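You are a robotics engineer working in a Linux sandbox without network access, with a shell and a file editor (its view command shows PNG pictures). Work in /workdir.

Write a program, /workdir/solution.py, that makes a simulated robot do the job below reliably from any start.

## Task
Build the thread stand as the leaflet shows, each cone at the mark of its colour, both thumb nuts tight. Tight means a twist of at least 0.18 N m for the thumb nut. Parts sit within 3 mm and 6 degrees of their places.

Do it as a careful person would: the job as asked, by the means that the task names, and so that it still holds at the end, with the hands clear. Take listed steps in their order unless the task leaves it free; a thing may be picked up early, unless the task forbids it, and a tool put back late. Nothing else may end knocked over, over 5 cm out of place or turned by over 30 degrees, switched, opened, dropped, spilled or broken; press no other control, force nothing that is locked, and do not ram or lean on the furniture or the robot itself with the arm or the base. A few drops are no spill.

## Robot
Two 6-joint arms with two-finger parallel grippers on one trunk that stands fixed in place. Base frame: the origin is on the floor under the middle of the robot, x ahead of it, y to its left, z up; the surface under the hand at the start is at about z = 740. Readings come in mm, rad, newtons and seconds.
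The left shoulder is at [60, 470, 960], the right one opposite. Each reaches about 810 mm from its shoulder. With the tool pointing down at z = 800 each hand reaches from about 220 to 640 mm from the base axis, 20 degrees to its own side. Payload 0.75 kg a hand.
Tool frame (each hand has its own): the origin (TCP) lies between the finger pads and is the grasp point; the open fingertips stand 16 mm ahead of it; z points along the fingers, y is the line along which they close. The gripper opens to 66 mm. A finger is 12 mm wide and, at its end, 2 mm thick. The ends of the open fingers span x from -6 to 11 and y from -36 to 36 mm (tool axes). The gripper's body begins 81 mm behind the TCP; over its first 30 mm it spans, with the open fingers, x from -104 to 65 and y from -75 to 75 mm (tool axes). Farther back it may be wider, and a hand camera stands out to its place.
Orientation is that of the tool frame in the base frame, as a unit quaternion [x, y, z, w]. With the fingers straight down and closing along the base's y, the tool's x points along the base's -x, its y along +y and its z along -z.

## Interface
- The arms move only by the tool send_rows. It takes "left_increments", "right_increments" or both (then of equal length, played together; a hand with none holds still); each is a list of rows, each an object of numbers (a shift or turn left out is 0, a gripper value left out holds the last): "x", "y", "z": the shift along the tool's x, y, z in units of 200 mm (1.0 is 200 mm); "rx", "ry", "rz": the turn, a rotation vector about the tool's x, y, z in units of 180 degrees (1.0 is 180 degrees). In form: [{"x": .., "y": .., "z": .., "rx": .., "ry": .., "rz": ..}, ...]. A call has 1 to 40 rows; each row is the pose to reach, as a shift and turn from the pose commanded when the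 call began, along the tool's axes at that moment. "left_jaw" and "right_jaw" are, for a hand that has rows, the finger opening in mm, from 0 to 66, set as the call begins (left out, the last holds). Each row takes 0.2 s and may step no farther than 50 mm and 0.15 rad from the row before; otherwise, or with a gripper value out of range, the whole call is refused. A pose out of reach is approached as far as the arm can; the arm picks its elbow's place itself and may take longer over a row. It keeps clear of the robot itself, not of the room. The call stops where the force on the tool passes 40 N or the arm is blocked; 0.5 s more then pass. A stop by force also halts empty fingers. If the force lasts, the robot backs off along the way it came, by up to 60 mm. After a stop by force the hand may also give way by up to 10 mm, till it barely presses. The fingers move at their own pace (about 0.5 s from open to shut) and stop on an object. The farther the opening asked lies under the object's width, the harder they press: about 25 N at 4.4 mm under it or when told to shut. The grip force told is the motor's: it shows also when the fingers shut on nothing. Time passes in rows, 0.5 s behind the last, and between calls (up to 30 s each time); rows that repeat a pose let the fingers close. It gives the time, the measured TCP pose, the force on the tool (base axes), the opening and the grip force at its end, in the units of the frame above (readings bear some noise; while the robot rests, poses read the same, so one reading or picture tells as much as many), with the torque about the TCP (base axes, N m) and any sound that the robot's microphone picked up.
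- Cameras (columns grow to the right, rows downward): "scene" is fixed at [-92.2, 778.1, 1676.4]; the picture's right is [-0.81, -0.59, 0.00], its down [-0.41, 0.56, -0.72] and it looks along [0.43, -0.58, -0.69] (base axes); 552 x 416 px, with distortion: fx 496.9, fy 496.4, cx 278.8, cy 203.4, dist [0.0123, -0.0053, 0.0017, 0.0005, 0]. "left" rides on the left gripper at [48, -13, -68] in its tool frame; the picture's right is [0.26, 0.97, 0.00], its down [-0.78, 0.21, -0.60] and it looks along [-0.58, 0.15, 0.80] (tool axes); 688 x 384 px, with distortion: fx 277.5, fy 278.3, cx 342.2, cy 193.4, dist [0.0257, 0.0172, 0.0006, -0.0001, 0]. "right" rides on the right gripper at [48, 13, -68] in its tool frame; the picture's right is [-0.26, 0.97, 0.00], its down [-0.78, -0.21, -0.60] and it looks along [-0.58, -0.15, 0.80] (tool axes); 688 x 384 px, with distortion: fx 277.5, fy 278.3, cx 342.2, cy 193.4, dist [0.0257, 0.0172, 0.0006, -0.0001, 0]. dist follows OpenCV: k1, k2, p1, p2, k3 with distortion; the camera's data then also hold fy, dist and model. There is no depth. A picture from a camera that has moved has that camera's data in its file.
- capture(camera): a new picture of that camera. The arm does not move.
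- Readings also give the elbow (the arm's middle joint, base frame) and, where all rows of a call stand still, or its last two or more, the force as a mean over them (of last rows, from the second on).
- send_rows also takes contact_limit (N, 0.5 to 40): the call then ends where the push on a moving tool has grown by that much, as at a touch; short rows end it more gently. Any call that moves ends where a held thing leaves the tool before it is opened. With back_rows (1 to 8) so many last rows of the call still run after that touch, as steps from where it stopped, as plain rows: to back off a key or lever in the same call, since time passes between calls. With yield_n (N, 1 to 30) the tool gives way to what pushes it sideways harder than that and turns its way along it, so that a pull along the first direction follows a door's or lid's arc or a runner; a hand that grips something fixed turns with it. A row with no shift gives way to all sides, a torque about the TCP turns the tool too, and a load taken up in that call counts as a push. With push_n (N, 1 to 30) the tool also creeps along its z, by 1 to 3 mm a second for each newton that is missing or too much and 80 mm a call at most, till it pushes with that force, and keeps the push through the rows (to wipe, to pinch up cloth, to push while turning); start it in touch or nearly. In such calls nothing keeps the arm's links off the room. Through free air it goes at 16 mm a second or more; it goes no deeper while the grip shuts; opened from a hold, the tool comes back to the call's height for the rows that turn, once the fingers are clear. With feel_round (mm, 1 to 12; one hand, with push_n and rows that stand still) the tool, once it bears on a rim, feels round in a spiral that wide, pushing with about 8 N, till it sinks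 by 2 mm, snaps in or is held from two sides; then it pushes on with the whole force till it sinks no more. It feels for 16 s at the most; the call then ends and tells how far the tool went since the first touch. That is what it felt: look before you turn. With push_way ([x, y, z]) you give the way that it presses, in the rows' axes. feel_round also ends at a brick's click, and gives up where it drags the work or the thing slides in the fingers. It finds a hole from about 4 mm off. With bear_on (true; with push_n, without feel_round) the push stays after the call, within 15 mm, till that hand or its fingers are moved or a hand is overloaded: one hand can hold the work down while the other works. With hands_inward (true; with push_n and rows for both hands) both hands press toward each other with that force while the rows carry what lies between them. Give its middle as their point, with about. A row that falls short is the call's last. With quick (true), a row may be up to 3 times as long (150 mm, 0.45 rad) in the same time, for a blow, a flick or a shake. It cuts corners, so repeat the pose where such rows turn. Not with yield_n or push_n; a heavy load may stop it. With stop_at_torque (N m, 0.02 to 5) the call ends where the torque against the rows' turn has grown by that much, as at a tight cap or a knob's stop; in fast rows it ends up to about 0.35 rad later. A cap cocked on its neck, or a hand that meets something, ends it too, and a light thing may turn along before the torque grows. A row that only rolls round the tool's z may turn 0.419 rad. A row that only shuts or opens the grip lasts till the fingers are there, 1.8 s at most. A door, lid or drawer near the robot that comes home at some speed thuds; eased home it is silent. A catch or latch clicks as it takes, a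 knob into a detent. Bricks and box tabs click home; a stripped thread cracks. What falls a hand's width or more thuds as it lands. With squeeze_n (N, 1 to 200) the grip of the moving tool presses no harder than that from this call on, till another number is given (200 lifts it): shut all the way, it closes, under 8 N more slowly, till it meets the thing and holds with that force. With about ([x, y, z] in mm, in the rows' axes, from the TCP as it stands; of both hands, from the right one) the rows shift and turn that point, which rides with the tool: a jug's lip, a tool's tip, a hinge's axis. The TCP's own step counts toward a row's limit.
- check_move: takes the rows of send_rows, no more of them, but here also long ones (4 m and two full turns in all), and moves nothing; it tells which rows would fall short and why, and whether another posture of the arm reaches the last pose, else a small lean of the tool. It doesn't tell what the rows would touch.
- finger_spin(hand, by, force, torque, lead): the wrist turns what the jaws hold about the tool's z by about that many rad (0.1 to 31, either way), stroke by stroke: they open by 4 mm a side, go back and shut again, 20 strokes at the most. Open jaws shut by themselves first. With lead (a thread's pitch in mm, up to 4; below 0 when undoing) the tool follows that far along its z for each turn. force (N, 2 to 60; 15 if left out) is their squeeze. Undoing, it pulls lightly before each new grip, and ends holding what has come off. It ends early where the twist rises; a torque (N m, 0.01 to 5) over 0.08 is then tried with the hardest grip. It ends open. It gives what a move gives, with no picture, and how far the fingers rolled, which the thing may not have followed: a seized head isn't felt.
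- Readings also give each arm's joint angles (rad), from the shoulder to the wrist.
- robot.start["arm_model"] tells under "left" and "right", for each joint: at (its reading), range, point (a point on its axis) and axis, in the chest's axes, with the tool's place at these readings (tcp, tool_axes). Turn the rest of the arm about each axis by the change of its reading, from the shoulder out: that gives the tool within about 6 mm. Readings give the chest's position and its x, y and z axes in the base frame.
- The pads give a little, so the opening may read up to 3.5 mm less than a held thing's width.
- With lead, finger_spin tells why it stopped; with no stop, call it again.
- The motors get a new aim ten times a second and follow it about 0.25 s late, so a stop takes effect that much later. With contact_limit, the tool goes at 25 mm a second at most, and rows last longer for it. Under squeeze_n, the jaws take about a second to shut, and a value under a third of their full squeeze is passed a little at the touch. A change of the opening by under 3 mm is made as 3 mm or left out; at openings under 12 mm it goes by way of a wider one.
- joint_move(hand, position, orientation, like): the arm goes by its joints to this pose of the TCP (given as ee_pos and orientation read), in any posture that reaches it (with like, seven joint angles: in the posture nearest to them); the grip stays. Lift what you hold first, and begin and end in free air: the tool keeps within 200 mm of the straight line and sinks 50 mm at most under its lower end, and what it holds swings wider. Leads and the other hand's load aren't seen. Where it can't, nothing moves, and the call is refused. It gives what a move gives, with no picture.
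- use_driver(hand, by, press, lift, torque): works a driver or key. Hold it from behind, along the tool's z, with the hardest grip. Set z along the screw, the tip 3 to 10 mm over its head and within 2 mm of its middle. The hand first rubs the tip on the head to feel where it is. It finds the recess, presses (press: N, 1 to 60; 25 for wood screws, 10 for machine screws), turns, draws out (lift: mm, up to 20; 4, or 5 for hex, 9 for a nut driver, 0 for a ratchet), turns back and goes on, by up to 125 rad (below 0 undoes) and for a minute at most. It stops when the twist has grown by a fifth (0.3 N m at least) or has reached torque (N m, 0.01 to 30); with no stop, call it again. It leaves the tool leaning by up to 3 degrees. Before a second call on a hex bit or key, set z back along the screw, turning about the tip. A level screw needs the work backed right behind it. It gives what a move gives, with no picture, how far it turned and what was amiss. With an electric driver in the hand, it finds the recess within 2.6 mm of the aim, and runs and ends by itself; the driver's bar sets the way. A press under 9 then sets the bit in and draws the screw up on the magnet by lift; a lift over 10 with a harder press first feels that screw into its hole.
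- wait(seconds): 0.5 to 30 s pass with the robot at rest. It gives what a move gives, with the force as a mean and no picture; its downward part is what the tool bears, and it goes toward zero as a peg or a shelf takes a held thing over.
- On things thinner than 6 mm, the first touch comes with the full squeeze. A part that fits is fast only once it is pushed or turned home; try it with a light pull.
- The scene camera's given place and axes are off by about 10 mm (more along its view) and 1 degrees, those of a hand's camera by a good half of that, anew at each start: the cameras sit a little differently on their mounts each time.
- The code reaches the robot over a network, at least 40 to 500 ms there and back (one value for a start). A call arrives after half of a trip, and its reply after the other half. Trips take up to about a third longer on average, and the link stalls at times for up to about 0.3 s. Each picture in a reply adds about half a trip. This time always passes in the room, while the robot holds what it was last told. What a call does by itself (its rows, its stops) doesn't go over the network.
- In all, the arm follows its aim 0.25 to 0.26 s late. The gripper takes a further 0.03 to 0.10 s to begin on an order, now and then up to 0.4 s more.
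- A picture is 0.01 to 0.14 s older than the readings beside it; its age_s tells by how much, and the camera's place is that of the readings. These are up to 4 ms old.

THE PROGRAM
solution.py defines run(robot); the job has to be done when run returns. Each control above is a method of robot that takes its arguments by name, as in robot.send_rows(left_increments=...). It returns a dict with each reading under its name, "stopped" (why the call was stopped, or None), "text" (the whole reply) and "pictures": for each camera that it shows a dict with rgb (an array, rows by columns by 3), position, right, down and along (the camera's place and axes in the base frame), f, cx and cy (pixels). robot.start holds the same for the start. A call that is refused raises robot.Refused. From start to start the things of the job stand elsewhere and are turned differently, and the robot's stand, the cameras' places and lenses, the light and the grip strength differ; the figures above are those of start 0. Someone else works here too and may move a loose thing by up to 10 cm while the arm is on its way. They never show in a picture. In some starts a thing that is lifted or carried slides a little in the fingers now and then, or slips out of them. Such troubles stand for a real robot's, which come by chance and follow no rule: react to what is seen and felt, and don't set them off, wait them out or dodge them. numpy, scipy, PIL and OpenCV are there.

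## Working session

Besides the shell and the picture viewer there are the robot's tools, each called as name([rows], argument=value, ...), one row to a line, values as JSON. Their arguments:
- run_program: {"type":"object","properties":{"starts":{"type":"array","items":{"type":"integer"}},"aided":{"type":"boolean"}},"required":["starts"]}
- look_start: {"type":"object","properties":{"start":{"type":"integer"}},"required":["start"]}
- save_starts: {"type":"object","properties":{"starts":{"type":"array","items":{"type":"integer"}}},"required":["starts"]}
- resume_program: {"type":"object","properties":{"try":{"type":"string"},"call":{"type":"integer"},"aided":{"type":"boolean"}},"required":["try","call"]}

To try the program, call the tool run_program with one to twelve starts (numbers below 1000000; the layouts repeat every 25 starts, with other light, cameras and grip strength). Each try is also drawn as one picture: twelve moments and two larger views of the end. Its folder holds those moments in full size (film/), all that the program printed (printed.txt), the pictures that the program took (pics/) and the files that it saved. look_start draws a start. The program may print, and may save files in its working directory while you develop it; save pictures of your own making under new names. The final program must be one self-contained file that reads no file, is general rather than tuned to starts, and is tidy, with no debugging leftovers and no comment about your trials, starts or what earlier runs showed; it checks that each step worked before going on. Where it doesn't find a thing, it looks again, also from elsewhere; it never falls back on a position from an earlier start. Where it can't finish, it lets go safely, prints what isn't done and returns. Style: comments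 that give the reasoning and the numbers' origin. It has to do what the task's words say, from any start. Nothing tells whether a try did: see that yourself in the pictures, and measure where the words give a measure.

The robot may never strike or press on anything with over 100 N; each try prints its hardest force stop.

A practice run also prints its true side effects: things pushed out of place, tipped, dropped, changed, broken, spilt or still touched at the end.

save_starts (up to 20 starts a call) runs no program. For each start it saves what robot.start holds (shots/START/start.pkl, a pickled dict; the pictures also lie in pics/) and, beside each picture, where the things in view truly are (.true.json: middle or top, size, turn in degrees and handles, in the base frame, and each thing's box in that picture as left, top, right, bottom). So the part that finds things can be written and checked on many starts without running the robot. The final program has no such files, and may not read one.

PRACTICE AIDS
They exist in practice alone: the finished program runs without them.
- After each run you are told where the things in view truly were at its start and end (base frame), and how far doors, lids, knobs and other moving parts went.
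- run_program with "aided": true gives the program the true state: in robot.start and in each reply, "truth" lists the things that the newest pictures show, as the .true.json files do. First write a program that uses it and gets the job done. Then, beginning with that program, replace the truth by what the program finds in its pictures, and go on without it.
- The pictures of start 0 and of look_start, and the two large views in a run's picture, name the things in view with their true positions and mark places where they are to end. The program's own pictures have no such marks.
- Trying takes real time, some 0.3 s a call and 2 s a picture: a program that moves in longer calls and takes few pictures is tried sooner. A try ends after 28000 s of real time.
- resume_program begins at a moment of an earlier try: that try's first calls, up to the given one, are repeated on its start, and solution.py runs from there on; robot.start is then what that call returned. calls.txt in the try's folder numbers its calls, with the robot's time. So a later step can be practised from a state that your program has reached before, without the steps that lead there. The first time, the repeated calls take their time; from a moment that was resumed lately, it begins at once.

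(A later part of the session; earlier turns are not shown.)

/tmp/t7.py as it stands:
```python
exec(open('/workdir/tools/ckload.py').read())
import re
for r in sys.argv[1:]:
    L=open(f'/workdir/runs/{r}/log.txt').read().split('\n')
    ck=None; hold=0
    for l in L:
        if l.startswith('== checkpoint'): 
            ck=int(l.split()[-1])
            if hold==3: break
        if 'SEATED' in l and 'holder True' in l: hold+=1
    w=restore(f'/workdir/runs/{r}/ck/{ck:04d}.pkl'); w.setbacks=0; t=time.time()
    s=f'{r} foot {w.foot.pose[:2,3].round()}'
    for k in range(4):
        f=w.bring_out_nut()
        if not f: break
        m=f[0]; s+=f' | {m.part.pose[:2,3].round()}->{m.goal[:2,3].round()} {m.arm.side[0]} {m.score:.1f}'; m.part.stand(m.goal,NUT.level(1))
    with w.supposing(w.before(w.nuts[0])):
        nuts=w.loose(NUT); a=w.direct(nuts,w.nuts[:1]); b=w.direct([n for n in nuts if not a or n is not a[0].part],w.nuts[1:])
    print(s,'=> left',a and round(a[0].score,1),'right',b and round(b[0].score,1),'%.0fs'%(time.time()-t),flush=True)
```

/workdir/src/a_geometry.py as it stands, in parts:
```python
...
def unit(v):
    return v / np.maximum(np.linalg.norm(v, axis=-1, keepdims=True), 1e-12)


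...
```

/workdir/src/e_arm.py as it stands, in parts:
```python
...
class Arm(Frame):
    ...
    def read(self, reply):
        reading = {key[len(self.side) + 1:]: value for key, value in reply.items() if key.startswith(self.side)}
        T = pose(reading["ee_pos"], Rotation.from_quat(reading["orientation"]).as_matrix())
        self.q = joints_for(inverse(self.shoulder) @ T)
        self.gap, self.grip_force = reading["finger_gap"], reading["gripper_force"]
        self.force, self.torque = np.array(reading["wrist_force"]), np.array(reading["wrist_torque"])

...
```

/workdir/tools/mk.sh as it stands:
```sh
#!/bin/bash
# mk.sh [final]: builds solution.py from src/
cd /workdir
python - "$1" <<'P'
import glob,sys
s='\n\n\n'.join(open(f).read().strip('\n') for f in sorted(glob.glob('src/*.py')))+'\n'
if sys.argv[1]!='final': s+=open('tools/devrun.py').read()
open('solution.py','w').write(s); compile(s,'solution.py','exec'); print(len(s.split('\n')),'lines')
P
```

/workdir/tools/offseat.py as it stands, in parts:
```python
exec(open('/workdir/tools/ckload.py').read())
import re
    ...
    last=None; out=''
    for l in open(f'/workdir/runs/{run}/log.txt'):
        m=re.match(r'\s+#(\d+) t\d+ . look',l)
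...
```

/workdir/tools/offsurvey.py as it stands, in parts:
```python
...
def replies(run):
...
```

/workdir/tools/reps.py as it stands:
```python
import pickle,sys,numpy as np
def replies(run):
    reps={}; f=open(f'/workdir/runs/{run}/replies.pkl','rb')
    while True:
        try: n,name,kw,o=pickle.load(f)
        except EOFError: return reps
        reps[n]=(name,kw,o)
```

```bash
cd /workdir; (OMP_NUM_THREADS=1 python /tmp/t7.py 023_start15 023_start17 023_start29 023_start35 > /tmp/o1 2>&1 &) ; OMP_NUM_THREADS=1 python /tmp/t7.py 022_start13 022_start14 022_start16 023_start32 2>&1; sleep 20; cat /tmp/o1; cat tools/devrun.py | head -60
```

```text
022_start13 foot [448. 159.] | [571. -86.]->[363.   0.] r 11.0 | [579. -15.]->[368. 110.] r 8.2 => left 12.6 right 10.1 44s
022_start14 foot [430.  69.] | [ 582. -140.]->[347. -26.] r 10.9 | [562. -59.]->[ 501. -187.] r 11.1 => left 13.0 right 12.9 37s
022_start16 foot [427.  80.] | [ 584. -124.]->[327. -72.] r 9.1 | [594. -12.]->[ 479. -176.] r 6.8 => left 12.9 right 12.6 40s
023_start32 foot [448. 170.] | [553.  70.]->[281. -22.] l 10.7 | [566.  16.]->[ 408. -121.] l 9.8 => left 13.9 right 10.9 48s
023_start15 foot [398. 165.] | [515.  38.]->[310. -81.] l 10.6 | [512. -16.]->[440. -72.] r 10.9 => left 12.9 right 11.2 59s
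023_start17 foot [425.  60.] | [593. -92.]->[338. -34.] r 9.7 | [564. -39.]->[ 477. -223.] r 8.2 => left 12.3 right 13.4 41s
023_start29 foot [426.  68.] | [530. -71.]->[332. -58.] r 11.1 | [ 579. -121.]->[ 464. -197.] r 10.5 => left 12.8 right 12.9 42s
023_start35 foot [428.  63.] | [547. -82.]->[ 271. -101.] r 9.4 | [530. -19.]->[ 474. -198.] r 10.5 => left 12.9 right 13.0 44s


# ============================ development wrapper ============================
exec(open('/workdir/tools/devlib.py').read())
import os, traceback
_LOG=open('log.txt','w',buffering=1)
def say(*a): print(*a,file=_LOG)
class _Rec:
    def __init__(s,r,n=0): s._r=r; s.start=r.start; s.Refused=r.Refused; s.n=n; s.last=r.start; s.t=0; s.f=open('replies.pkl','wb'); s.truth={}; s.seen=[]; s._save('start',{},r.start)
    def _save(s,name,kw,o):
        pickle.dump((s.n,name,kw,{k:({c:{a:b for a,b in p.items() if a!='rgb'} for c,p in v.items()} if k=='pictures' else v) for k,v in o.items()}),s.f); s.f.flush()
    def __getattr__(s,name):
        if name.startswith('_'): raise AttributeError(name)
        f=getattr(s._r,name)
        def g(**kw):
            o=f(**kw); s.n+=1; s.t=o.get('time_s',s.t); s._save(name,kw,o)
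            if name=='capture':
                s.truth=o.get('truth') or []; s.seen=s.truth+[t for t in s.seen if all(u['name']!=t['name'] or np.linalg.norm(np.subtract(u['centre'],t['centre']))>25 for u in s.truth)][:25]
            else: s.last=o
            extra=[l for l in o['text'].split('\n') if not l.startswith(('time_s','left_','right_','chest','left joints','right joints','taken'))]
            if extra or o['stopped']: say(f'   #{s.n} {name}:',o['stopped'],extra)
            return o
        return g
    def __getstate__(s): return {}
def _wrap(cls,name,before=None,after=None):
    f=getattr(cls,name)
    def g(self,*a,**k):
        c=before(self,*a,**k) if before else None
        r=f(self,*a,**k)
        if after: after(self,r,c,*a,**k)
        return r
    setattr(cls,name,g)
def _tag(): return f'#{_R.n} t{_R.t:.0f}'
def _glide(arm,r,c,goal,step=8,**k):
    pt=arm.load.local[:3,3] if arm.load else np.zeros(3); m=arm.miss(goal,pt); z=apply(goal,pt)[2]
    say(f'   {_tag()} {arm.side[0]} glide z{z-740:.1f} miss {m} rot {untwist(inverse(goal)@arm.pose)[3:]/DEG} F {arm.force} g{arm.gap} lag {((arm.q-arm.aim)*1000).round().astype(int)}',r or '')
_wrap(Arm,'glide',after=_glide)
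def _follow_b(arm,path,free=True,hold=0):
    if len(path)==1 and hold: return arm.q.copy(),path[0]-arm.q
def _follow(arm,r,c,path,free=True,hold=0):
    if c and _INTAP: say(f'      trim asked {(c[1]*1000).round(1)} got {((arm.q-c[0])*1000).round(1)}')
    if _INTIGHT and not free: say(f'      turn n{len(path)} T {arm.torque[2]:.2f} F {arm.force} g{arm.gap}')
_INTAP=[]; _INTIGHT=[]
_wrap(Arm,'follow',before=_follow_b,after=_follow)
def _tap(arm,r,c,goal,point,within): _INTAP.clear(); say(f'   {_tag()} TAP beside {r} ended {arm.miss(goal,point)} F {arm.force}')
_wrap(Arm,'tap',before=lambda *a:_INTAP.append(1),after=_tap)
_wrap(Hunt,'failed',before=lambda s,o: say('   FAILED',np.array(o).ravel()))
_wrap(Handler,'tighten',before=lambda s,n:(_INTIGHT.append(1),say(f'{_tag()} TIGHTEN')),after=lambda *a:_INTIGHT.clear())
_wrap(Handler,'stroke',after=lambda s,r,c,*a: say('   stroke',len(r),'lean',180-tilt_of(r[0])/DEG))
def _seated(s,r,c,place):
    off=inverse(place.pose)@place.part.pose; m=place.kind.high[2]/2*UP; say(f'{_tag()} SEATED {place.name} {r} off {apply(off,m)-m} tilt {tilt_of(off)/DEG:.1f}')
_wrap(Job,'seated',after=_seated)
_wrap(Job,'cone_for',after=lambda s,r,c,place: say('   COLOURS marks',[s.foot.colour(k) for k in range(3)],'cones',[c.colour() for c in s.of(CONE)],'chosen',r.colour()))
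_wrap(World,'lose',before=lambda s,p: say('   LOSE',p.kind.name))
_wrap(Job,'withdraw',before=lambda s,arm: arm is s.left and (_INTAP.clear(),_INTIGHT.clear(),say(f'{_tag()} SETBACK',sys.exc_info()[1])))
_wrap(Arm,'set_jaw',after=lambda arm,r,c,*a,**k: say(f'   {_tag()} {arm.side[0]} jaw {a} -> {arm.gap} f{arm.grip_force} F {arm.force}'))
_wrap(Handler,'travel',before=lambda s,*a,**k:(time.process_time(),_R.t),after=lambda s,r,c,arm,T,*a,**k: say(f'  {_tag()} {arm.side[0]} travel {T[:3,3].round()} miss {arm.miss(T,np.zeros(3))} cpu {time.process_time()-c[0]:.1f} dur {_R.t-c[1]:.1f}'))
_wrap(Handler,'pick',before=lambda s,m,*a,**k: say(f'{_tag()} PICK {m.part.kind.name} at {m.part.pose[:3,3].round()} by {m.arm.side} lean {180-tilt_of(m.part.pose@m.grip)/DEG:.0f} score {m.score:.1f}'))
_wrap(Handler,'put',before=lambda s,arm,place,*a,**k: say(f'{_tag()} PUT {place.name} at {place.pose[:3,3].round()}'))
def _shoot(s,shot,c,*a,**k): shot.n=_R.n; shot.rejected={}; _SHOTS.append(shot)
```

```bash
cd /workdir; tools/mk.sh; python -c "import ast;ast.parse(open('solution.py').read())"; cp -r src old/src_025; ls resume.json tools/hook.py 2>&1
```

```text
2641 lines
ls: cannot access 'resume.json': No such file or directory
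ls: cannot access 'tools/hook.py': No such file or directory
```

run_program(starts=[15,40,28,38,39,41,42,43,44,50,51,52], aided=true)

```text
start 15: the program ran to its end; ended at 1610 s after 978 calls; force stops 0; side effects: none; picture: runs/025_start15/film.png
truly, at the start (base frame, mm): thread stand foot middle [400.0, 168.0, 797.0], turned -90.0 degrees; square post middle [500.0, 353.0, 866.0], turned -90.0 degrees; square post middle [560.0, 353.0, 866.0], turned -90.0 degrees; cone dish middle [293.0, -136.0, 750.0], turned -95.0 degrees; cone holder middle [527.0, 246.0, 757.0], turned -130.0 degrees; binding thread cone middle [585.0, 461.0, 824.0], turned 121.0 degrees; cone dish middle [424.0, -125.0, 750.0], turned -93.0 degrees; cone holder middle [515.0, 160.0, 757.0], turned -174.0 degrees; binding thread cone middle [285.0, 458.0, 824.0], turned -40.0 degrees; cone dish middle [580.0, -148.0, 750.0], turned -59.0 degrees; cone holder middle [545.0, 105.0, 757.0], turned -99.0 degrees; binding thread cone middle [409.0, 456.0, 824.0], turned 5.0 degrees; thread guide bar middle [297.0, 156.0, 758.0], turned -92.0 degrees; thumb nut middle [517.0, 40.0, 749.0], turned -20.0 degrees; thumb nut middle [514.0, -14.0, 749.0], turned 78.0 degrees; bar rest middle [297.0, 156.0, 747.0], turned -92.0 degrees
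truly, at the end (base frame, mm): thread stand foot middle [400.0, 168.0, 797.0], turned -90.0 degrees; square post middle [400.0, -19.0, 874.0], turned 177.0 degrees; square post middle [400.0, 355.0, 874.0], turned -93.0 degrees; cone dish middle [400.0, 278.0, 766.0], turned 145.0 degrees; binding thread cone middle [401.0, 279.0, 843.0], turned 135.0 degrees; cone dish middle [400.0, 168.0, 766.0], turned 132.0 degrees; binding thread cone middle [402.0, 168.0, 843.0], turned -84.0 degrees; cone dish middle [400.0, 59.0, 766.0], turned -30.0 degrees; binding thread cone middle [401.0, 57.0, 843.0], turned -41.0 degrees; thread guide bar middle [400.0, 168.0, 975.0], turned 90.0 degrees; thumb nut middle [400.0, 355.0, 988.0], turned -6.0 degrees; thumb nut middle [400.0, -19.0, 988.0], turned 54.0 degrees; chain divider middle [320.0, -290.0, 755.0], turned -85.0 degrees; chain divider middle [380.0, -290.0, 755.0], turned -88.0 degrees; scrap tray middle [395.0, 603.0, 755.0], turned -90.0 degrees; chain divider middle [440.0, -290.0, 755.0], turned -98.0 degrees
The thread stand is built and both thumb nuts are tight.
It is not certain that the right thumb nut sits right.
calls 978 sim 1610 real 3397 cpu 242

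start 40: the program ran to its end; ended at 1951 s after 984 calls; force stops 0; side effects: none; picture: runs/025_start40/film.png
truly, at the start (base frame, mm): thread stand foot middle [400.0, 168.0, 797.0], turned -90.0 degrees; square post middle [500.0, 353.0, 866.0], turned -90.0 degrees; square post middle [560.0, 353.0, 866.0], turned -90.0 degrees; cone dish middle [293.0, -136.0, 750.0], turned -95.0 degrees; cone holder middle [527.0, 246.0, 757.0], turned -130.0 degrees; binding thread cone middle [585.0, 461.0, 824.0], turned 121.0 degrees; cone dish middle [424.0, -125.0, 750.0], turned -93.0 degrees; cone holder middle [515.0, 160.0, 757.0], turned -174.0 degrees; binding thread cone middle [285.0, 458.0, 824.0], turned -40.0 degrees; cone dish middle [580.0, -148.0, 750.0], turned -59.0 degrees; cone holder middle [545.0, 105.0, 757.0], turned -99.0 degrees; binding thread cone middle [409.0, 456.0, 824.0], turned 5.0 degrees; thread guide bar middle [297.0, 156.0, 758.0], turned -92.0 degrees; thumb nut middle [517.0, 40.0, 749.0], turned -20.0 degrees; thumb nut middle [514.0, -14.0, 749.0], turned 78.0 degrees; bar rest middle [297.0, 156.0, 747.0], turned -92.0 degrees
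truly, at the end (base frame, mm): thread stand foot middle [400.0, 168.0, 797.0], turned -90.0 degrees; square post middle [400.0, -19.0, 875.0], turned 177.0 degrees; square post middle [400.0, 355.0, 875.0], turned -92.0 degrees; cone dish middle [400.0, 278.0, 766.0], turned 145.0 degrees; binding thread cone middle [401.0, 278.0, 843.0], turned 132.0 degrees; cone dish middle [400.0, 168.0, 766.0], turned 132.0 degrees; binding thread cone middle [401.0, 167.0, 843.0], turned -85.0 degrees; cone dish middle [401.0, 58.0, 766.0], turned -27.0 degrees; binding thread cone middle [401.0, 57.0, 843.0], turned -41.0 degrees; thread guide bar middle [399.0, 168.0, 975.0], turned 90.0 degrees; thumb nut middle [399.0, 355.0, 988.0], turned -14.0 degrees; thumb nut middle [399.0, -19.0, 988.0], turned 70.0 degrees; chain divider middle [320.0, -290.0, 755.0], turned -85.0 degrees; knurled nut middle [270.0, 665.0, 750.0], turned -90.0 degrees; chain divider middle [380.0, -290.0, 755.0], turned -88.0 degrees; scrap tray middle [395.0, 603.0, 755.0], turned -90.0 degrees
Setback: the dish has been moved
The thread stand is built and both thumb nuts are tight.
calls 984 sim 1951 real 3786 cpu 218

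start 28: the program ran to its end; ended at 1715 s after 932 calls; force stops 0; side effects: none; picture: runs/025_start28/film.png
truly, at the start (base frame, mm): thread stand foot middle [426.0, 158.0, 797.0], turned -91.0 degrees; square post middle [549.0, 356.0, 866.0], turned -86.0 degrees; square post middle [609.0, 360.0, 866.0], turned -86.0 degrees; cone dish middle [319.0, -122.0, 750.0], turned -2.0 degrees; cone holder middle [555.0, 285.0, 757.0], turned -61.0 degrees; binding thread cone middle [616.0, 466.0, 824.0], turned -58.0 degrees; cone dish middle [486.0, -137.0, 750.0], turned -88.0 degrees; cone holder middle [562.0, 200.0, 757.0], turned -84.0 degrees; binding thread cone middle [289.0, 504.0, 824.0], turned 36.0 degrees; cone dish middle [647.0, -124.0, 750.0], turned -90.0 degrees; cone holder middle [571.0, 141.0, 757.0], turned 91.0 degrees; binding thread cone middle [477.0, 460.0, 824.0], turned -1.0 degrees; thread guide bar middle [302.0, 191.0, 758.0], turned -95.0 degrees; thumb nut middle [565.0, 49.0, 749.0], turned 66.0 degrees; thumb nut middle [560.0, -40.0, 749.0], turned 76.0 degrees; bar rest middle [302.0, 191.0, 747.0], turned -95.0 degrees
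truly, at the end (base frame, mm): thread stand foot middle [426.0, 158.0, 797.0], turned -91.0 degrees; square post middle [422.0, -29.0, 874.0], turned 176.0 degrees; square post middle [430.0, 346.0, 874.0], turned -93.0 degrees; cone dish middle [428.0, 269.0, 766.0], turned -169.0 degrees; binding thread cone middle [431.0, 268.0, 843.0], turned -45.0 degrees; cone dish middle [426.0, 158.0, 766.0], turned 25.0 degrees; binding thread cone middle [427.0, 157.0, 843.0], turned -26.0 degrees; cone dish middle [424.0, 49.0, 766.0], turned -61.0 degrees; binding thread cone middle [423.0, 49.0, 843.0], turned -51.0 degrees; thread guide bar middle [426.0, 159.0, 975.0], turned -91.0 degrees; thumb nut middle [430.0, 346.0, 988.0], turned 86.0 degrees; thumb nut middle [422.0, -29.0, 988.0], turned 67.0 degrees; chain divider middle [370.0, -290.0, 755.0], turned -85.0 degrees; knurled nut middle [320.0, 665.0, 750.0], turned -90.0 degrees; chain divider middle [430.0, -290.0, 755.0], turned -88.0 degrees; scrap tray middle [445.0, 603.0, 755.0], turned -90.0 degrees
The thread stand is built and both thumb nuts are tight.
calls 932 sim 1715 real 3577 cpu 214

start 38: the program ran to its end; ended at 1938 s after 1097 calls; force stops 0; side effects: none; picture: runs/025_start38/film.png
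truly, at the start (base frame, mm): thread stand foot middle [444.0, 164.0, 797.0], turned -88.0 degrees; square post middle [547.0, 319.0, 866.0], turned -85.0 degrees; square post middle [607.0, 325.0, 866.0], turned -85.0 degrees; cone dish middle [302.0, -165.0, 750.0], turned 138.0 degrees; cone holder middle [712.0, 416.0, 757.0], turned -119.0 degrees; binding thread cone middle [593.0, 448.0, 824.0], turned -116.0 degrees; cone dish middle [457.0, -135.0, 750.0], turned -89.0 degrees; cone holder middle [560.0, 171.0, 757.0], turned -94.0 degrees; binding thread cone middle [288.0, 505.0, 824.0], turned -135.0 degrees; cone dish middle [669.0, -133.0, 750.0], turned 2.0 degrees; cone holder middle [546.0, 250.0, 757.0], turned 137.0 degrees; binding thread cone middle [459.0, 449.0, 824.0], turned 10.0 degrees; thread guide bar middle [287.0, 174.0, 758.0], turned -89.0 degrees; thumb nut middle [576.0, -8.0, 749.0], turned 176.0 degrees; thumb nut middle [569.0, -80.0, 749.0], turned -142.0 degrees; toothed pulley middle [320.0, 745.0, 750.0], turned -90.0 degrees
truly, at the end (base frame, mm): thread stand foot middle [444.0, 164.0, 797.0], turned -88.0 degrees; square post middle [451.0, -23.0, 874.0], turned 180.0 degrees; square post middle [436.0, 351.0, 874.0], turned -90.0 degrees; cone dish middle [443.0, 165.0, 766.0], turned 50.0 degrees; binding thread cone middle [439.0, 275.0, 843.0], turned 12.0 degrees; cone dish middle [439.0, 274.0, 766.0], turned 93.0 degrees; binding thread cone middle [443.0, 164.0, 843.0], turned -178.0 degrees; cone dish middle [448.0, 54.0, 766.0], turned 18.0 degrees; binding thread cone middle [448.0, 53.0, 843.0], turned -34.0 degrees; thread guide bar middle [445.0, 164.0, 975.0], turned -88.0 degrees; thumb nut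 middle [451.0, -23.0, 988.0], turned 119.0 degrees; thumb nut middle [436.0, 351.0, 988.0], turned -82.0 degrees; chain divider middle [370.0, -290.0, 755.0], turned -85.0 degrees; chain divider middle [430.0, -290.0, 755.0], turned -88.0 degrees; scrap tray middle [445.0, 603.0, 755.0], turned -90.0 degrees; chain divider middle [490.0, -290.0, 755.0], turned -98.0 degrees
Setback: the left arm finds no free way
Setback: the left arm finds no free way
Setback: the left arm finds no free way
Setback: the left arm finds no free way
Setback: the left arm finds no free way
Setback: the left arm finds no free way
The thread stand is built and both thumb nuts are tight.
calls 1097 sim 1938 real 4212 cpu 422

start 39: the program ran to its end; ended at 1501 s after 868 calls; force stops 0; side effects: none; picture: runs/025_start39/film.png
truly, at the start (base frame, mm): thread stand foot middle [436.0, 68.0, 797.0], turned -86.0 degrees; square post middle [550.0, 253.0, 866.0], turned -90.0 degrees; square post middle [610.0, 253.0, 866.0], turned -90.0 degrees; cone dish middle [329.0, -227.0, 750.0], turned -92.0 degrees; cone holder middle [549.0, 200.0, 757.0], turned -92.0 degrees; binding thread cone middle [593.0, 360.0, 824.0], turned -74.0 degrees; cone dish middle [478.0, -243.0, 750.0], turned -89.0 degrees; cone holder middle [562.0, 133.0, 757.0], turned 167.0 degrees; binding thread cone middle [286.0, 447.0, 824.0], turned 141.0 degrees; cone dish middle [626.0, -240.0, 750.0], turned -100.0 degrees; cone holder middle [548.0, -2.0, 757.0], turned 74.0 degrees; binding thread cone middle [429.0, 354.0, 824.0], turned 15.0 degrees; thread guide bar middle [300.0, 91.0, 758.0], turned -87.0 degrees; thumb nut middle [568.0, -59.0, 749.0], turned -53.0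 degrees; thumb nut middle [588.0, -140.0, 749.0], turned -75.0 degrees; toothed pulley middle [320.0, 645.0, 750.0], turned -90.0 degrees
truly, at the end (base frame, mm): thread stand foot middle [436.0, 68.0, 797.0], turned -86.0 degrees; square post middle [448.0, -118.0, 875.0], turned -179.0 degrees; square post middle [423.0, 255.0, 874.0], turned -89.0 degrees; cone dish middle [443.0, -41.0, 766.0], turned 137.0 degrees; binding thread cone middle [428.0, 177.0, 843.0], turned -41.0 degrees; cone dish middle [429.0, 178.0, 766.0], turned -131.0 degrees; binding thread cone middle [437.0, 68.0, 843.0], turned 100.0 degrees; cone dish middle [436.0, 68.0, 766.0], turned -66.0 degrees; binding thread cone middle [444.0, -42.0, 843.0], turned 5.0 degrees; thread guide bar middle [436.0, 68.0, 975.0], turned -86.0 degrees; thumb nut middle [447.0, -119.0, 988.0], turned -104.0 degrees; thumb nut middle [423.0, 255.0, 988.0], turned -11.0 degrees; chain divider middle [370.0, -390.0, 755.0], turned -85.0 degrees; knurled nut middle [320.0, 565.0, 750.0], turned -90.0 degrees; toothed pulley middle [320.0, 645.0, 750.0], turned -90.0 degrees; chain divider middle [430.0, -390.0, 755.0], turned -88.0 degrees
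The thread stand is built and both thumb nuts are tight.
calls 868 sim 1501 real 3091 cpu 207

start 41: the program ran to its end; ended at 1602 s after 863 calls; force stops 0; side effects: none; picture: runs/025_start41/film.png
truly, at the start (base frame, mm): thread stand foot middle [429.0, 82.0, 797.0], turned -90.0 degrees; cone dish middle [331.0, -237.0, 750.0], turned -100.0 degrees; binding thread cone middle [583.0, 379.0, 824.0], turned -88.0 degrees; cone dish middle [475.0, -219.0, 750.0], turned -97.0 degrees; cone holder middle [594.0, 61.0, 757.0], turned 175.0 degrees; binding thread cone middle [301.0, 413.0, 824.0], turned -90.0 degrees; cone dish middle [722.0, -255.0, 750.0], turned -10.0 degrees; cone holder middle [593.0, -261.0, 757.0], turned 115.0 degrees; binding thread cone middle [460.0, 358.0, 824.0], turned 10.0 degrees; thread guide bar middle [307.0, 70.0, 758.0], turned -96.0 degrees; thumb nut middle [596.0, -9.0, 749.0], turned 56.0 degrees; thumb nut middle [585.0, -122.0, 749.0], turned -11.0 degrees; toothed pulley middle [320.0, 645.0, 750.0], turned -90.0 degrees; spacer sleeve middle [320.0, 725.0, 752.0], turned -90.0 degrees; knurled nut middle [320.0, 565.0, 750.0], turned -90.0 degrees; wheel middle [330.0, 805.0, 751.0], turned -90.0 degrees
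truly, at the end (base frame, mm): thread stand foot middle [429.0, 82.0, 797.0], turned -90.0 degrees; square post middle [427.0, -105.0, 874.0], turned 177.0 degrees; square post middle [430.0, 269.0, 874.0], turned -93.0 degrees; cone dish middle [429.0, 193.0, 766.0], turned 20.0 degrees; binding thread cone middle [431.0, 191.0, 843.0], turned -57.0 degrees; cone dish middle [427.0, -28.0, 766.0], turned 39.0 degrees; binding thread cone middle [428.0, 82.0, 843.0], turned -119.0 degrees; cone dish middle [428.0, 82.0, 766.0], turned 4.0 degrees; binding thread cone middle [428.0, -28.0, 843.0], turned -36.0 degrees; thread guide bar middle [430.0, 82.0, 975.0], turned -90.0 degrees; thumb nut middle [427.0, -105.0, 988.0], turned -50.0 degrees; thumb nut middle [430.0, 269.0, 988.0], turned -49.0 degrees; chain divider middle [370.0, -390.0, 755.0], turned -85.0 degrees; knurled nut middle [320.0, 565.0, 750.0], turned -90.0 degrees; toothed pulley middle [320.0, 645.0, 750.0], turned -90.0 degrees; chain divider middle [430.0, -390.0, 755.0], turned -88.0 degrees
The thread stand is built and both thumb nuts are tight.
calls 863 sim 1602 real 3245 cpu 199

start 42: the program ran to its end; ended at 1660 s after 985 calls; force stops 0; side effects: none; picture: runs/025_start42/film.png
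truly, at the start (base frame, mm): thread stand foot middle [430.0, 56.0, 797.0], turned -90.0 degrees; square post middle [547.0, 253.0, 866.0], turned -97.0 degrees; square post middle [606.0, 246.0, 866.0], turned -97.0 degrees; cone dish middle [333.0, -228.0, 750.0], turned -177.0 degrees; cone holder middle [546.0, 116.0, 757.0], turned -100.0 degrees; binding thread cone middle [580.0, 367.0, 824.0], turned -87.0 degrees; cone dish middle [495.0, -235.0, 750.0], turned -85.0 degrees; cone holder middle [707.0, 355.0, 757.0], turned -81.0 degrees; binding thread cone middle [292.0, 416.0, 824.0], turned -66.0 degrees; cone dish middle [645.0, -250.0, 750.0], turned -166.0 degrees; cone holder middle [536.0, 32.0, 757.0], turned -71.0 degrees; binding thread cone middle [448.0, 356.0, 824.0], turned 18.0 degrees; thread guide bar middle [293.0, 127.0, 758.0], turned -91.0 degrees; thumb nut middle [568.0, -44.0, 749.0], turned -85.0 degrees; thumb nut middle [597.0, -97.0, 749.0], turned -55.0 degrees; toothed pulley middle [320.0, 645.0, 750.0], turned -90.0 degrees
truly, at the end (base frame, mm): thread stand foot middle [430.0, 56.0, 797.0], turned -90.0 degrees; square post middle [431.0, 243.0, 875.0], turned -93.0 degrees; square post middle [428.0, -130.0, 875.0], turned -93.0 degrees; cone dish middle [431.0, 167.0, 766.0], turned -72.0 degrees; binding thread cone middle [431.0, 167.0, 843.0], turned -89.0 degrees; cone dish middle [429.0, -54.0, 766.0], turned -161.0 degrees; binding thread cone middle [430.0, 57.0, 843.0], turned -97.0 degrees; cone dish middle [429.0, 57.0, 766.0], turned -122.0 degrees; binding thread cone middle [429.0, -54.0, 843.0], turned 4.0 degrees; thread guide bar middle [430.0, 57.0, 975.0], turned -90.0 degrees; thumb nut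 middle [428.0, -129.0, 988.0], turned -50.0 degrees; thumb nut middle [431.0, 243.0, 988.0], turned -19.0 degrees; chain divider middle [370.0, -390.0, 755.0], turned -85.0 degrees; knurled nut middle [320.0, 565.0, 750.0], turned -90.0 degrees; toothed pulley middle [320.0, 645.0, 750.0], turned -90.0 degrees; chain divider middle [430.0, -390.0, 755.0], turned -88.0 degrees
The thread stand is built and both thumb nuts are tight.
calls 985 sim 1660 real 3406 cpu 233

start 43: the program ran to its end; ended at 1992 s after 1000 calls; force stops 0; side effects: none; picture: runs/025_start43/film.png
truly, at the start (base frame, mm): thread stand foot middle [429.0, 155.0, 797.0], turned -93.0 degrees; square post middle [534.0, 344.0, 866.0], turned -86.0 degrees; square post middle [593.0, 347.0, 866.0], turned -86.0 degrees; cone dish middle [331.0, -133.0, 750.0], turned -97.0 degrees; cone holder middle [581.0, 218.0, 757.0], turned -109.0 degrees; binding thread cone middle [584.0, 451.0, 824.0], turned -97.0 degrees; cone dish middle [466.0, -136.0, 750.0], turned -85.0 degrees; cone holder middle [684.0, 398.0, 757.0], turned -42.0 degrees; binding thread cone middle [335.0, 458.0, 824.0], turned -40.0 degrees; cone dish middle [649.0, -158.0, 750.0], turned 100.0 degrees; cone holder middle [588.0, 129.0, 757.0], turned -82.0 degrees; binding thread cone middle [460.0, 435.0, 824.0], turned 3.0 degrees; thread guide bar middle [309.0, 171.0, 758.0], turned -94.0 degrees; thumb nut middle [577.0, 65.0, 749.0], turned -19.0 degrees; thumb nut middle [593.0, -23.0, 749.0], turned -48.0 degrees; toothed pulley middle [320.0, 745.0, 750.0], turned -90.0 degrees
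truly, at the end (base frame, mm): thread stand foot middle [429.0, 155.0, 797.0], turned -93.0 degrees; square post middle [420.0, -32.0, 875.0], turned 175.0 degrees; square post middle [437.0, 342.0, 875.0], turned -95.0 degrees; cone dish middle [433.0, 265.0, 766.0], turned 125.0 degrees; binding thread cone middle [435.0, 264.0, 843.0], turned -66.0 degrees; cone dish middle [428.0, 156.0, 766.0], turned 32.0 degrees; binding thread cone middle [429.0, 154.0, 843.0], turned -87.0 degrees; cone dish middle [424.0, 45.0, 766.0], turned 127.0 degrees; binding thread cone middle [425.0, 45.0, 843.0], turned -44.0 degrees; thread guide bar middle [428.0, 155.0, 975.0], turned -92.0 degrees; thumb nut middle [437.0, 342.0, 988.0], turned -20.0 degrees; thumb nut middle [420.0, -32.0, 988.0], turned 15.0 degrees; chain divider middle [370.0, -290.0, 755.0], turned -85.0 degrees; knurled nut middle [320.0, 665.0, 750.0], turned -90.0 degrees; chain divider middle [430.0, -290.0, 755.0], turned -88.0 degrees; toothed pulley middle [320.0, 745.0, 750.0], turned -90.0 degrees
The thread stand is built and both thumb nuts are tight.
calls 1000 sim 1992 real 4029 cpu 241

start 44: the program ran to its end; ended at 2000 s after 1012 calls; force stops 0; side effects: none; picture: runs/025_start44/film.png
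truly, at the start (base frame, mm): thread stand foot middle [451.0, 63.0, 797.0], turned -91.0 degrees; square post middle [550.0, 253.0, 866.0], turned -90.0 degrees; square post middle [610.0, 253.0, 866.0], turned -90.0 degrees; cone dish middle [309.0, -234.0, 750.0], turned 105.0 degrees; cone holder middle [581.0, 131.0, 757.0], turned -99.0 degrees; binding thread cone middle [700.0, 366.0, 824.0], turned -83.0 degrees; cone dish middle [463.0, -229.0, 750.0], turned -92.0 degrees; cone holder middle [573.0, 58.0, 757.0], turned 163.0 degrees; binding thread cone middle [343.0, 357.0, 824.0], turned -41.0 degrees; cone dish middle [605.0, -241.0, 750.0], turned -93.0 degrees; cone holder middle [561.0, -16.0, 757.0], turned -58.0 degrees; binding thread cone middle [517.0, 349.0, 824.0], turned -99.0 degrees; thread guide bar middle [318.0, 71.0, 758.0], turned -84.0 degrees; thumb nut middle [571.0, -67.0, 749.0], turned 175.0 degrees; thumb nut middle [575.0, -123.0, 749.0], turned -122.0 degrees; bar rest middle [318.0, 71.0, 747.0], turned -84.0 degrees
truly, at the end (base frame, mm): thread stand foot middle [451.0, 63.0, 797.0], turned -91.0 degrees; square post middle [454.0, 250.0, 874.0], turned -93.0 degrees; square post middle [448.0, -124.0, 874.0], turned -94.0 degrees; cone dish middle [454.0, 173.0, 766.0], turned 74.0 degrees; binding thread cone middle [453.0, 175.0, 843.0], turned -68.0 degrees; cone dish middle [450.0, -47.0, 766.0], turned 132.0 degrees; binding thread cone middle [450.0, 63.0, 843.0], turned -57.0 degrees; cone dish middle [452.0, 63.0, 766.0], turned -79.0 degrees; binding thread cone middle [448.0, -48.0, 843.0], turned -117.0 degrees; thread guide bar middle [452.0, 63.0, 975.0], turned -91.0 degrees; thumb nut middle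 [448.0, -124.0, 988.0], turned 96.0 degrees; thumb nut middle [454.0, 250.0, 988.0], turned -109.0 degrees; chain divider middle [370.0, -390.0, 755.0], turned -85.0 degrees; chain divider middle [430.0, -390.0, 755.0], turned -88.0 degrees; chain divider middle [490.0, -390.0, 755.0], turned -98.0 degrees; scrap tray middle [445.0, 503.0, 755.0], turned -90.0 degrees
Setback: the post does not go on
The thread stand is built and both thumb nuts are tight.
calls 1012 sim 2000 real 4137 cpu 249

start 50: the program ran to its end; ended at 1849 s after 959 calls; force stops 0; side effects: none; picture: runs/025_start50/film.png
truly, at the start (base frame, mm): thread stand foot middle [437.0, 80.0, 797.0], turned -89.0 degrees; square post middle [546.0, 249.0, 866.0], turned -96.0 degrees; square post middle [605.0, 242.0, 866.0], turned -96.0 degrees; cone dish middle [323.0, -228.0, 750.0], turned -86.0 degrees; cone holder middle [693.0, 345.0, 757.0], turned -140.0 degrees; binding thread cone middle [591.0, 359.0, 824.0], turned -97.0 degrees; cone dish middle [468.0, -210.0, 750.0], turned -80.0 degrees; cone holder middle [538.0, 19.0, 757.0], turned 100.0 degrees; binding thread cone middle [308.0, 452.0, 824.0], turned 95.0 degrees; cone dish middle [676.0, -267.0, 750.0], turned 31.0 degrees; cone holder middle [579.0, 168.0, 757.0], turned 109.0 degrees; binding thread cone middle [457.0, 363.0, 824.0], turned 6.0 degrees; thread guide bar middle [310.0, 89.0, 758.0], turned -91.0 degrees; thumb nut middle [596.0, -50.0, 749.0], turned -114.0 degrees; thumb nut middle [530.0, -49.0, 749.0], turned 83.0 degrees; toothed pulley middle [320.0, 645.0, 750.0], turned -90.0 degrees
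truly, at the end (base frame, mm): thread stand foot middle [437.0, 80.0, 797.0], turned -89.0 degrees; square post middle [439.0, -107.0, 874.0], turned 178.0 degrees; square post middle [435.0, 268.0, 874.0], turned -92.0 degrees; cone dish middle [438.0, -30.0, 766.0], turned 79.0 degrees; binding thread cone middle [436.0, 191.0, 843.0], turned -52.0 degrees; cone dish middle [436.0, 190.0, 766.0], turned 57.0 degrees; binding thread cone middle [437.0, 80.0, 843.0], turned 55.0 degrees; cone dish middle [437.0, 80.0, 766.0], turned 76.0 degrees; binding thread cone middle [439.0, -30.0, 843.0], turned -23.0 degrees; thread guide bar middle [437.0, 81.0, 975.0], turned -89.0 degrees; thumb nut middle [435.0, 268.0, 988.0], turned 156.0 degrees; thumb nut middle [439.0, -107.0, 988.0], turned 36.0 degrees; chain divider middle [370.0, -390.0, 755.0], turned -85.0 degrees; knurled nut middle [320.0, 565.0, 750.0], turned -90.0 degrees; toothed pulley middle [320.0, 645.0, 750.0], turned -90.0 degrees; chain divider middle [430.0, -390.0, 755.0], turned -88.0 degrees
Setback: the dish has been moved
The thread stand is built and both thumb nuts are tight.
calls 959 sim 1849 real 3644 cpu 258

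start 51: the program ran to its end; ended at 1567 s after 914 calls; force stops 0; side effects: none; picture: runs/025_start51/film.png
truly, at the start (base frame, mm): thread stand foot middle [448.0, 104.0, 797.0], turned -91.0 degrees; square post middle [550.0, 303.0, 866.0], turned -90.0 degrees; square post middle [610.0, 303.0, 866.0], turned -90.0 degrees; cone dish middle [312.0, -195.0, 750.0], turned 51.0 degrees; cone holder middle [559.0, 103.0, 757.0], turned -8.0 degrees; binding thread cone middle [604.0, 399.0, 824.0], turned -84.0 degrees; cone dish middle [497.0, -173.0, 750.0], turned -88.0 degrees; cone holder middle [587.0, 180.0, 757.0], turned -175.0 degrees; binding thread cone middle [313.0, 411.0, 824.0], turned 136.0 degrees; cone dish middle [690.0, -244.0, 750.0], turned 95.0 degrees; cone holder middle [610.0, 98.0, 757.0], turned 67.0 degrees; binding thread cone middle [453.0, 406.0, 824.0], turned 3.0 degrees; thread guide bar middle [316.0, 116.0, 758.0], turned -78.0 degrees; thumb nut middle [549.0, -10.0, 749.0], turned -81.0 degrees; thumb nut middle [588.0, -212.0, 749.0], turned 104.0 degrees; toothed pulley middle [320.0, 695.0, 750.0], turned -90.0 degrees
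truly, at the end (base frame, mm): thread stand foot middle [448.0, 104.0, 797.0], turned -91.0 degrees; square post middle [446.0, -83.0, 874.0], turned 177.0 degrees; square post middle [450.0, 291.0, 874.0], turned -93.0 degrees; cone dish middle [448.0, 104.0, 766.0], turned -129.0 degrees; binding thread cone middle [451.0, 214.0, 843.0], turned -55.0 degrees; cone dish middle [449.0, 214.0, 766.0], turned 5.0 degrees; binding thread cone middle [449.0, 103.0, 843.0], turned 107.0 degrees; cone dish middle [446.0, -7.0, 766.0], turned 139.0 degrees; binding thread cone middle [448.0, -7.0, 843.0], turned -25.0 degrees; thread guide bar middle [448.0, 105.0, 975.0], turned -91.0 degrees; thumb nut middle [446.0, -83.0, 988.0], turned -95.0 degrees; thumb nut middle [450.0, 291.0, 988.0], turned 135.0 degrees; chain divider middle [370.0, -340.0, 755.0], turned -85.0 degrees; knurled nut middle [320.0, 615.0, 750.0], turned -90.0 degrees; chain divider middle [430.0, -340.0, 755.0], turned -88.0 degrees; scrap tray middle [445.0, 553.0, 755.0], turned -90.0 degrees
The thread stand is built and both thumb nuts are tight.
calls 914 sim 1567 real 3318 cpu 213

start 52: the program ran to its end; ended at 1720 s after 932 calls; force stops 0; side effects: none; picture: runs/025_start52/film.png
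truly, at the start (base frame, mm): thread stand foot middle [435.0, 118.0, 797.0], turned -88.0 degrees; square post middle [550.0, 303.0, 866.0], turned -90.0 degrees; square post middle [610.0, 303.0, 866.0], turned -90.0 degrees; cone dish middle [300.0, -193.0, 750.0], turned 140.0 degrees; cone holder middle [550.0, 183.0, 757.0], turned 167.0 degrees; binding thread cone middle [654.0, 403.0, 824.0], turned 17.0 degrees; cone dish middle [484.0, -193.0, 750.0], turned 95.0 degrees; cone holder middle [610.0, 148.0, 757.0], turned 177.0 degrees; binding thread cone middle [315.0, 416.0, 824.0], turned 66.0 degrees; cone dish middle [699.0, -199.0, 750.0], turned -127.0 degrees; cone holder middle [538.0, 2.0, 757.0], turned 35.0 degrees; binding thread cone middle [485.0, 419.0, 824.0], turned 17.0 degrees; thread guide bar middle [305.0, 117.0, 758.0], turned -93.0 degrees; thumb nut middle [569.0, 80.0, 749.0], turned 41.0 degrees; thumb nut middle [562.0, -56.0, 749.0], turned -143.0 degrees; bar rest middle [305.0, 117.0, 747.0], turned -93.0 degrees
truly, at the end (base frame, mm): thread stand foot middle [435.0, 118.0, 797.0], turned -88.0 degrees; square post middle [441.0, -69.0, 874.0], turned 179.0 degrees; square post middle [429.0, 305.0, 874.0], turned -90.0 degrees; binding thread cone middle [434.0, 229.0, 843.0], turned 35.0 degrees; cone dish middle [431.0, 228.0, 766.0], turned -84.0 degrees; binding thread cone middle [437.0, 117.0, 843.0], turned 38.0 degrees; cone dish middle [438.0, 7.0, 766.0], turned -112.0 degrees; binding thread cone middle [439.0, 9.0, 843.0], turned -13.0 degrees; thread guide bar middle [435.0, 118.0, 975.0], turned -88.0 degrees; thumb nut middle [429.0, 305.0, 988.0], turned -146.0 degrees; thumb nut middle [441.0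, -69.0, 988.0], turned 88.0 degrees; chain divider middle [370.0, -340.0, 755.0], turned -85.0 degrees; knurled nut middle [320.0, 615.0, 750.0], turned -90.0 degrees; chain divider middle [430.0, -340.0, 755.0], turned -88.0 degrees; toothed pulley middle [320.0, 695.0, 750.0], turned -90.0 degrees; scrap tray middle [445.0, 553.0, 755.0], turned -90.0 degrees
The thread stand is built and both thumb nuts are tight.
calls 932 sim 1720 real 3573 cpu 214
```

```bash
cd /workdir; grep -h "SEATED" runs/025_start15/log.txt | tail -8 | cut -c1-150; echo; grep -n -B3 -A1 "SETBACK" runs/025_start38/log.txt | cut -c1-190 | head -70
```

```text
#417 t756 SEATED the right cone True off [ 0.68 -0.68  0.48] tilt 0.2
#442 t800 SEATED the middle cone True off [1.07 0.02 0.69] tilt 0.4
#469 t844 SEATED the left cone True off [0.68 0.93 0.12] tilt 0.3
#510 t908 SEATED the guide bar True off [ 0.83 -0.08  0.94] tilt 0.1
#682 t1193 SEATED the left thumb nut True off [ 0.02 -0.5   0.63] tilt 0.5
#973 t1599 SEATED the right thumb nut False off [-0.79  2.99  0.43] tilt 2.1
#975 t1602 SEATED the right thumb nut False off [-0.47  3.49  0.47] tilt 1.9
#977 t1605 SEATED the right thumb nut False off [ 0.32  2.65 -0.46] tilt 1.7

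310-  #269 t462 l look cpu 1.6: cone*[85/13][-1.5 -0.4 -0.1][-0.3  0.5 -0.2]
311-== checkpoint 269
312-#269 t462 PUT a free spot at [570. 187. 740.]
313:#269 t462 SETBACK the left arm finds no free way
314-== checkpoint 269
315-#269 t462 PUT a free spot at [570. 187. 740.]
316:#269 t462 SETBACK the left arm finds no free way
317-== checkpoint 269
--
340-  #288 t534 l look cpu 0.8: cone*[84/14][ 0.6 -1.   0.2][-0.5 -0.3  0. ]
341-== checkpoint 288
342-#288 t534 PUT a free spot at [579. 203. 740.]
343:#288 t534 SETBACK the left arm finds no free way
344-== checkpoint 288
345-#288 t534 PUT a free spot at [579. 203. 740.]
346:#288 t534 SETBACK the left arm finds no free way
347-== checkpoint 288
--
372-  #309 t608 l look cpu 0.8: cone*[75/19][ 0.1  0.2 -0.2][0.3 0.1 0. ]
373-== checkpoint 309
374-#309 t608 PUT a free spot at [568. 194. 740.]
375:#309 t608 SETBACK the left arm finds no free way
376-== checkpoint 309
377-#309 t608 PUT a free spot at [568. 194. 740.]
378:#309 t608 SETBACK the left arm finds no free way
379-== checkpoint 309
```

```bash
cd /workdir; cat > /tmp/t16.py <<'E'
exec(open('/workdir/tools/ckload.py').read())
import re
for run in sorted(os.path.basename(r) for p in sys.argv[1:] for r in glob.glob(f'/workdir/runs/{p}_start*')):
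    reps=replies(run); tr=[r[2]['truth'] for k,r in sorted(reps.items()) if r[2].get('truth')]
    last=tr[-1]
    posts=sorted([t['centre'][:2] for t in last if t['name']=='square post'],key=lambda c:-c[1])
    foot=[t for t in last if 'foot' in t['name']]
    cones=sorted([t for t in last if 'binding' in t['name']],key=lambda t:-t['centre'][1])
    if len(posts)<2 or not foot or len(cones)<3: print(run,'?'); continue
    u=unit(np.subtract(*posts)); c=np.array(foot[0]['centre'][:2])
    offs=[np.array(t['centre'][:2])-(c+u*y) for t,y in zip(cones,SPINDLES)]
    L=open(f'/workdir/runs/{run}/log.txt').read()
    bel=[re.findall(rf'SEATED the {s} cone (\w+) off \[(.*?)\] tilt (\S+)',L) for s in('left','middle','right')]
    print(run,' | '.join(f"true {o.round(1)} {np.linalg.norm(o):.1f} t{t['tilt']} bel {np.array(b[-1][1].split(),float)[:2].round(1) if b else None}{'*'*(len(b)-1)}" for o,t,b in zip(offs,cones,bel)))
E
OMP_NUM_THREADS=1 python /tmp/t16.py 023 025
```

```text
023_start15 true [ 0. -1.] 1.0 t0 bel [-0.1 -0.6] | true [ 0. -1.] 1.0 t0 bel [-0.6 -0.6] | true [-1.  0.] 1.0 t0 bel [-0.5 -0.2]
023_start17 true [ 0.1 -1. ] 1.0 t0 bel [-0.1 -1.5] | true [-1.  0.] 1.0 t0 bel [-1.4 -0.1] | true [-0.1  1. ] 1.0 t0 bel [-0.3  0.2]
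023_start25 true [-0.1 -1. ] 1.0 t0 bel [ 0.3 -0.6] | true [ 0. -1.] 1.0 t0 bel [-0.3  0.1] | true [ 1.1 -1. ] 1.5 t0 bel [ 0.5 -0.3]
023_start29 true [0.6 1. ] 1.2 t0 bel [0.4 1. ] | true [ 0. -1.] 1.0 t0 bel [-0.6 -0.7] | true [-1.6 -1. ] 1.9 t0 bel [-1.  -1.1]
023_start30 true [0.9 1.2] 1.4 t0 bel [1.  0.5] | true [0. 0.] 0.0 t0 bel [-0.1 -0. ] | true [ 0.1 -0.2] 0.2 t0 bel [ 0.2 -0. ]
023_start31 true [0.3 1. ] 1.0 t0 bel [0.3 0.8] | true [-1. -1.] 1.4 t0 bel [-1.1 -0.2] | true [ 0.7 -1. ] 1.2 t0 bel [ 0.  -0.4]
023_start32 true [ 2. -1.] 2.2 t0 bel [ 1.3 -0.5] | true [ 0. -1.] 1.0 t0 bel [-0.4 -0.6] | true [ 0. -2.] 2.0 t0 bel [ 0.  -0.9]
023_start33 true [1.6 0. ] 1.6 t0 bel [1.  0.1] | true [ 2. -1.] 2.2 t0 bel [ 0.9 -0.4] | true [ 1.4 -1. ] 1.7 t0 bel [ 0.9 -1. ]
023_start34 true [1.9 1. ] 2.2 t0 bel [0.5 0.5] | true [1. 0.] 1.0 t0 bel [0.2 0.5] | true [ 0.1 -1. ] 1.0 t0 bel [-0.1 -0.3]
023_start35 true [-0.5 -0.9] 1.1 t0 bel [-0.2 -0.7] | true [-1.  0.] 1.0 t0 bel [-1.  -0.5] | true [ 0.5 -1.1] 1.2 t0 bel [ 0.  -0.9]
023_start36 true [-0.6 -2. ] 2.1 t0 bel [-0.6 -1.6] | true [0. 0.] 0.0 t0 bel [0.1 0.1] | true [-0.4 -2. ] 2.0 t0 bel [ 0.2 -1. ]
023_start37 true [-1.2  1. ] 1.6 t0 bel [-1.1  1.2] | true [0. 0.] 0.0 t0 bel [0.1 0.3] | true [-0.8 -1. ] 1.3 t0 bel [-0.3 -0.6]
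025_start15 true [1. 1.] 1.4 t0 bel [0.7 0.9] | true [2. 0.] 2.0 t0 bel [1.1 0. ] | true [ 1. -1.] 1.4 t0 bel [ 0.7 -0.7]
025_start28 true [2.7 0. ] 2.7 t0 bel [ 1.6 -0.2] | true [ 1. -1.] 1.4 t0 bel [ 0.8 -0.6] | true [-0.7  1. ] 1.2 t0 bel [-0.6  0.7]
025_start38 true [-0.6  1.1] 1.2 t0 bel [0.1 1. ] | true [-1.  0.] 1.0 t0 bel [-0.4  0.1] | true [-0.4 -1.1] 1.2 t0 bel [-0.5 -1. ]
025_start39 true [-0.6 -0.8] 1.0 t0 bel [ 0.7 -0.6] | true [1. 0.] 1.0 t0 bel [ 1.2 -0.9] | true [ 0.6 -0.2] 0.7 t0 bel [ 0.4 -0.1]
025_start40 true [1. 0.] 1.0 t0 bel [ 0.1 -0.1] | true [ 1. -1.] 1.4 t0 bel [ 0.1 -0.6] | true [ 1. -1.] 1.4 t0 bel [ 0.2 -0.6]
025_start41 true [ 1.1 -1. ] 1.5 t0 bel [ 1.  -0.7] | true [-1.  0.] 1.0 t0 bel [-0.9 -0.2] | true [-0.1 -0. ] 0.1 t0 bel [0.1 0.4]
025_start42 true [0.1 1. ] 1.0 t0 bel [0.1 0.1] | true [0. 1.] 1.0 t0 bel [-0.2  0.6] | true [-0.1 -0. ] 0.1 t0 bel [0.3 0.1]
025_start43 true [ 1.  -0.9] 1.3 t0 bel [ 0.6 -0.9] | true [ 0. -1.] 1.0 t0 bel [-0.5 -0.2] | true [ 1.  -0.1] 1.0 t0 bel [ 0.7 -0. ]
025_start44 true [0.2 2. ] 2.0 t0 bel [0.1 1.6] | true [-1.  0.] 1.0 t0 bel [-0.6 -0.4] | true [-1.2 -1. ] 1.6 t0 bel [-0.3 -1.7]
025_start50 true [0.2 1. ] 1.0 t0 bel [0.2 0.3] | true [0. 0.] 0.0 t0 bel [-0.2  0.1] | true [ 0.8 -0. ] 0.8 t0 bel [-0. -0.]
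025_start51 true [1.8 0. ] 1.8 t0 bel [1.  0.6] | true [ 1. -1.] 1.4 t0 bel [ 0.5 -0.1] | true [ 1.2 -1. ] 1.5 t0 bel [ 0.6 -0.4]
025_start52 true [2.5 1.1] 2.7 t0 bel [0.9 0.6] | true [ 2. -1.] 2.2 t0 bel [ 0.4 -0.3] | true [0.5 0.9] 1.1 t0 bel [0.7 0.8]
```

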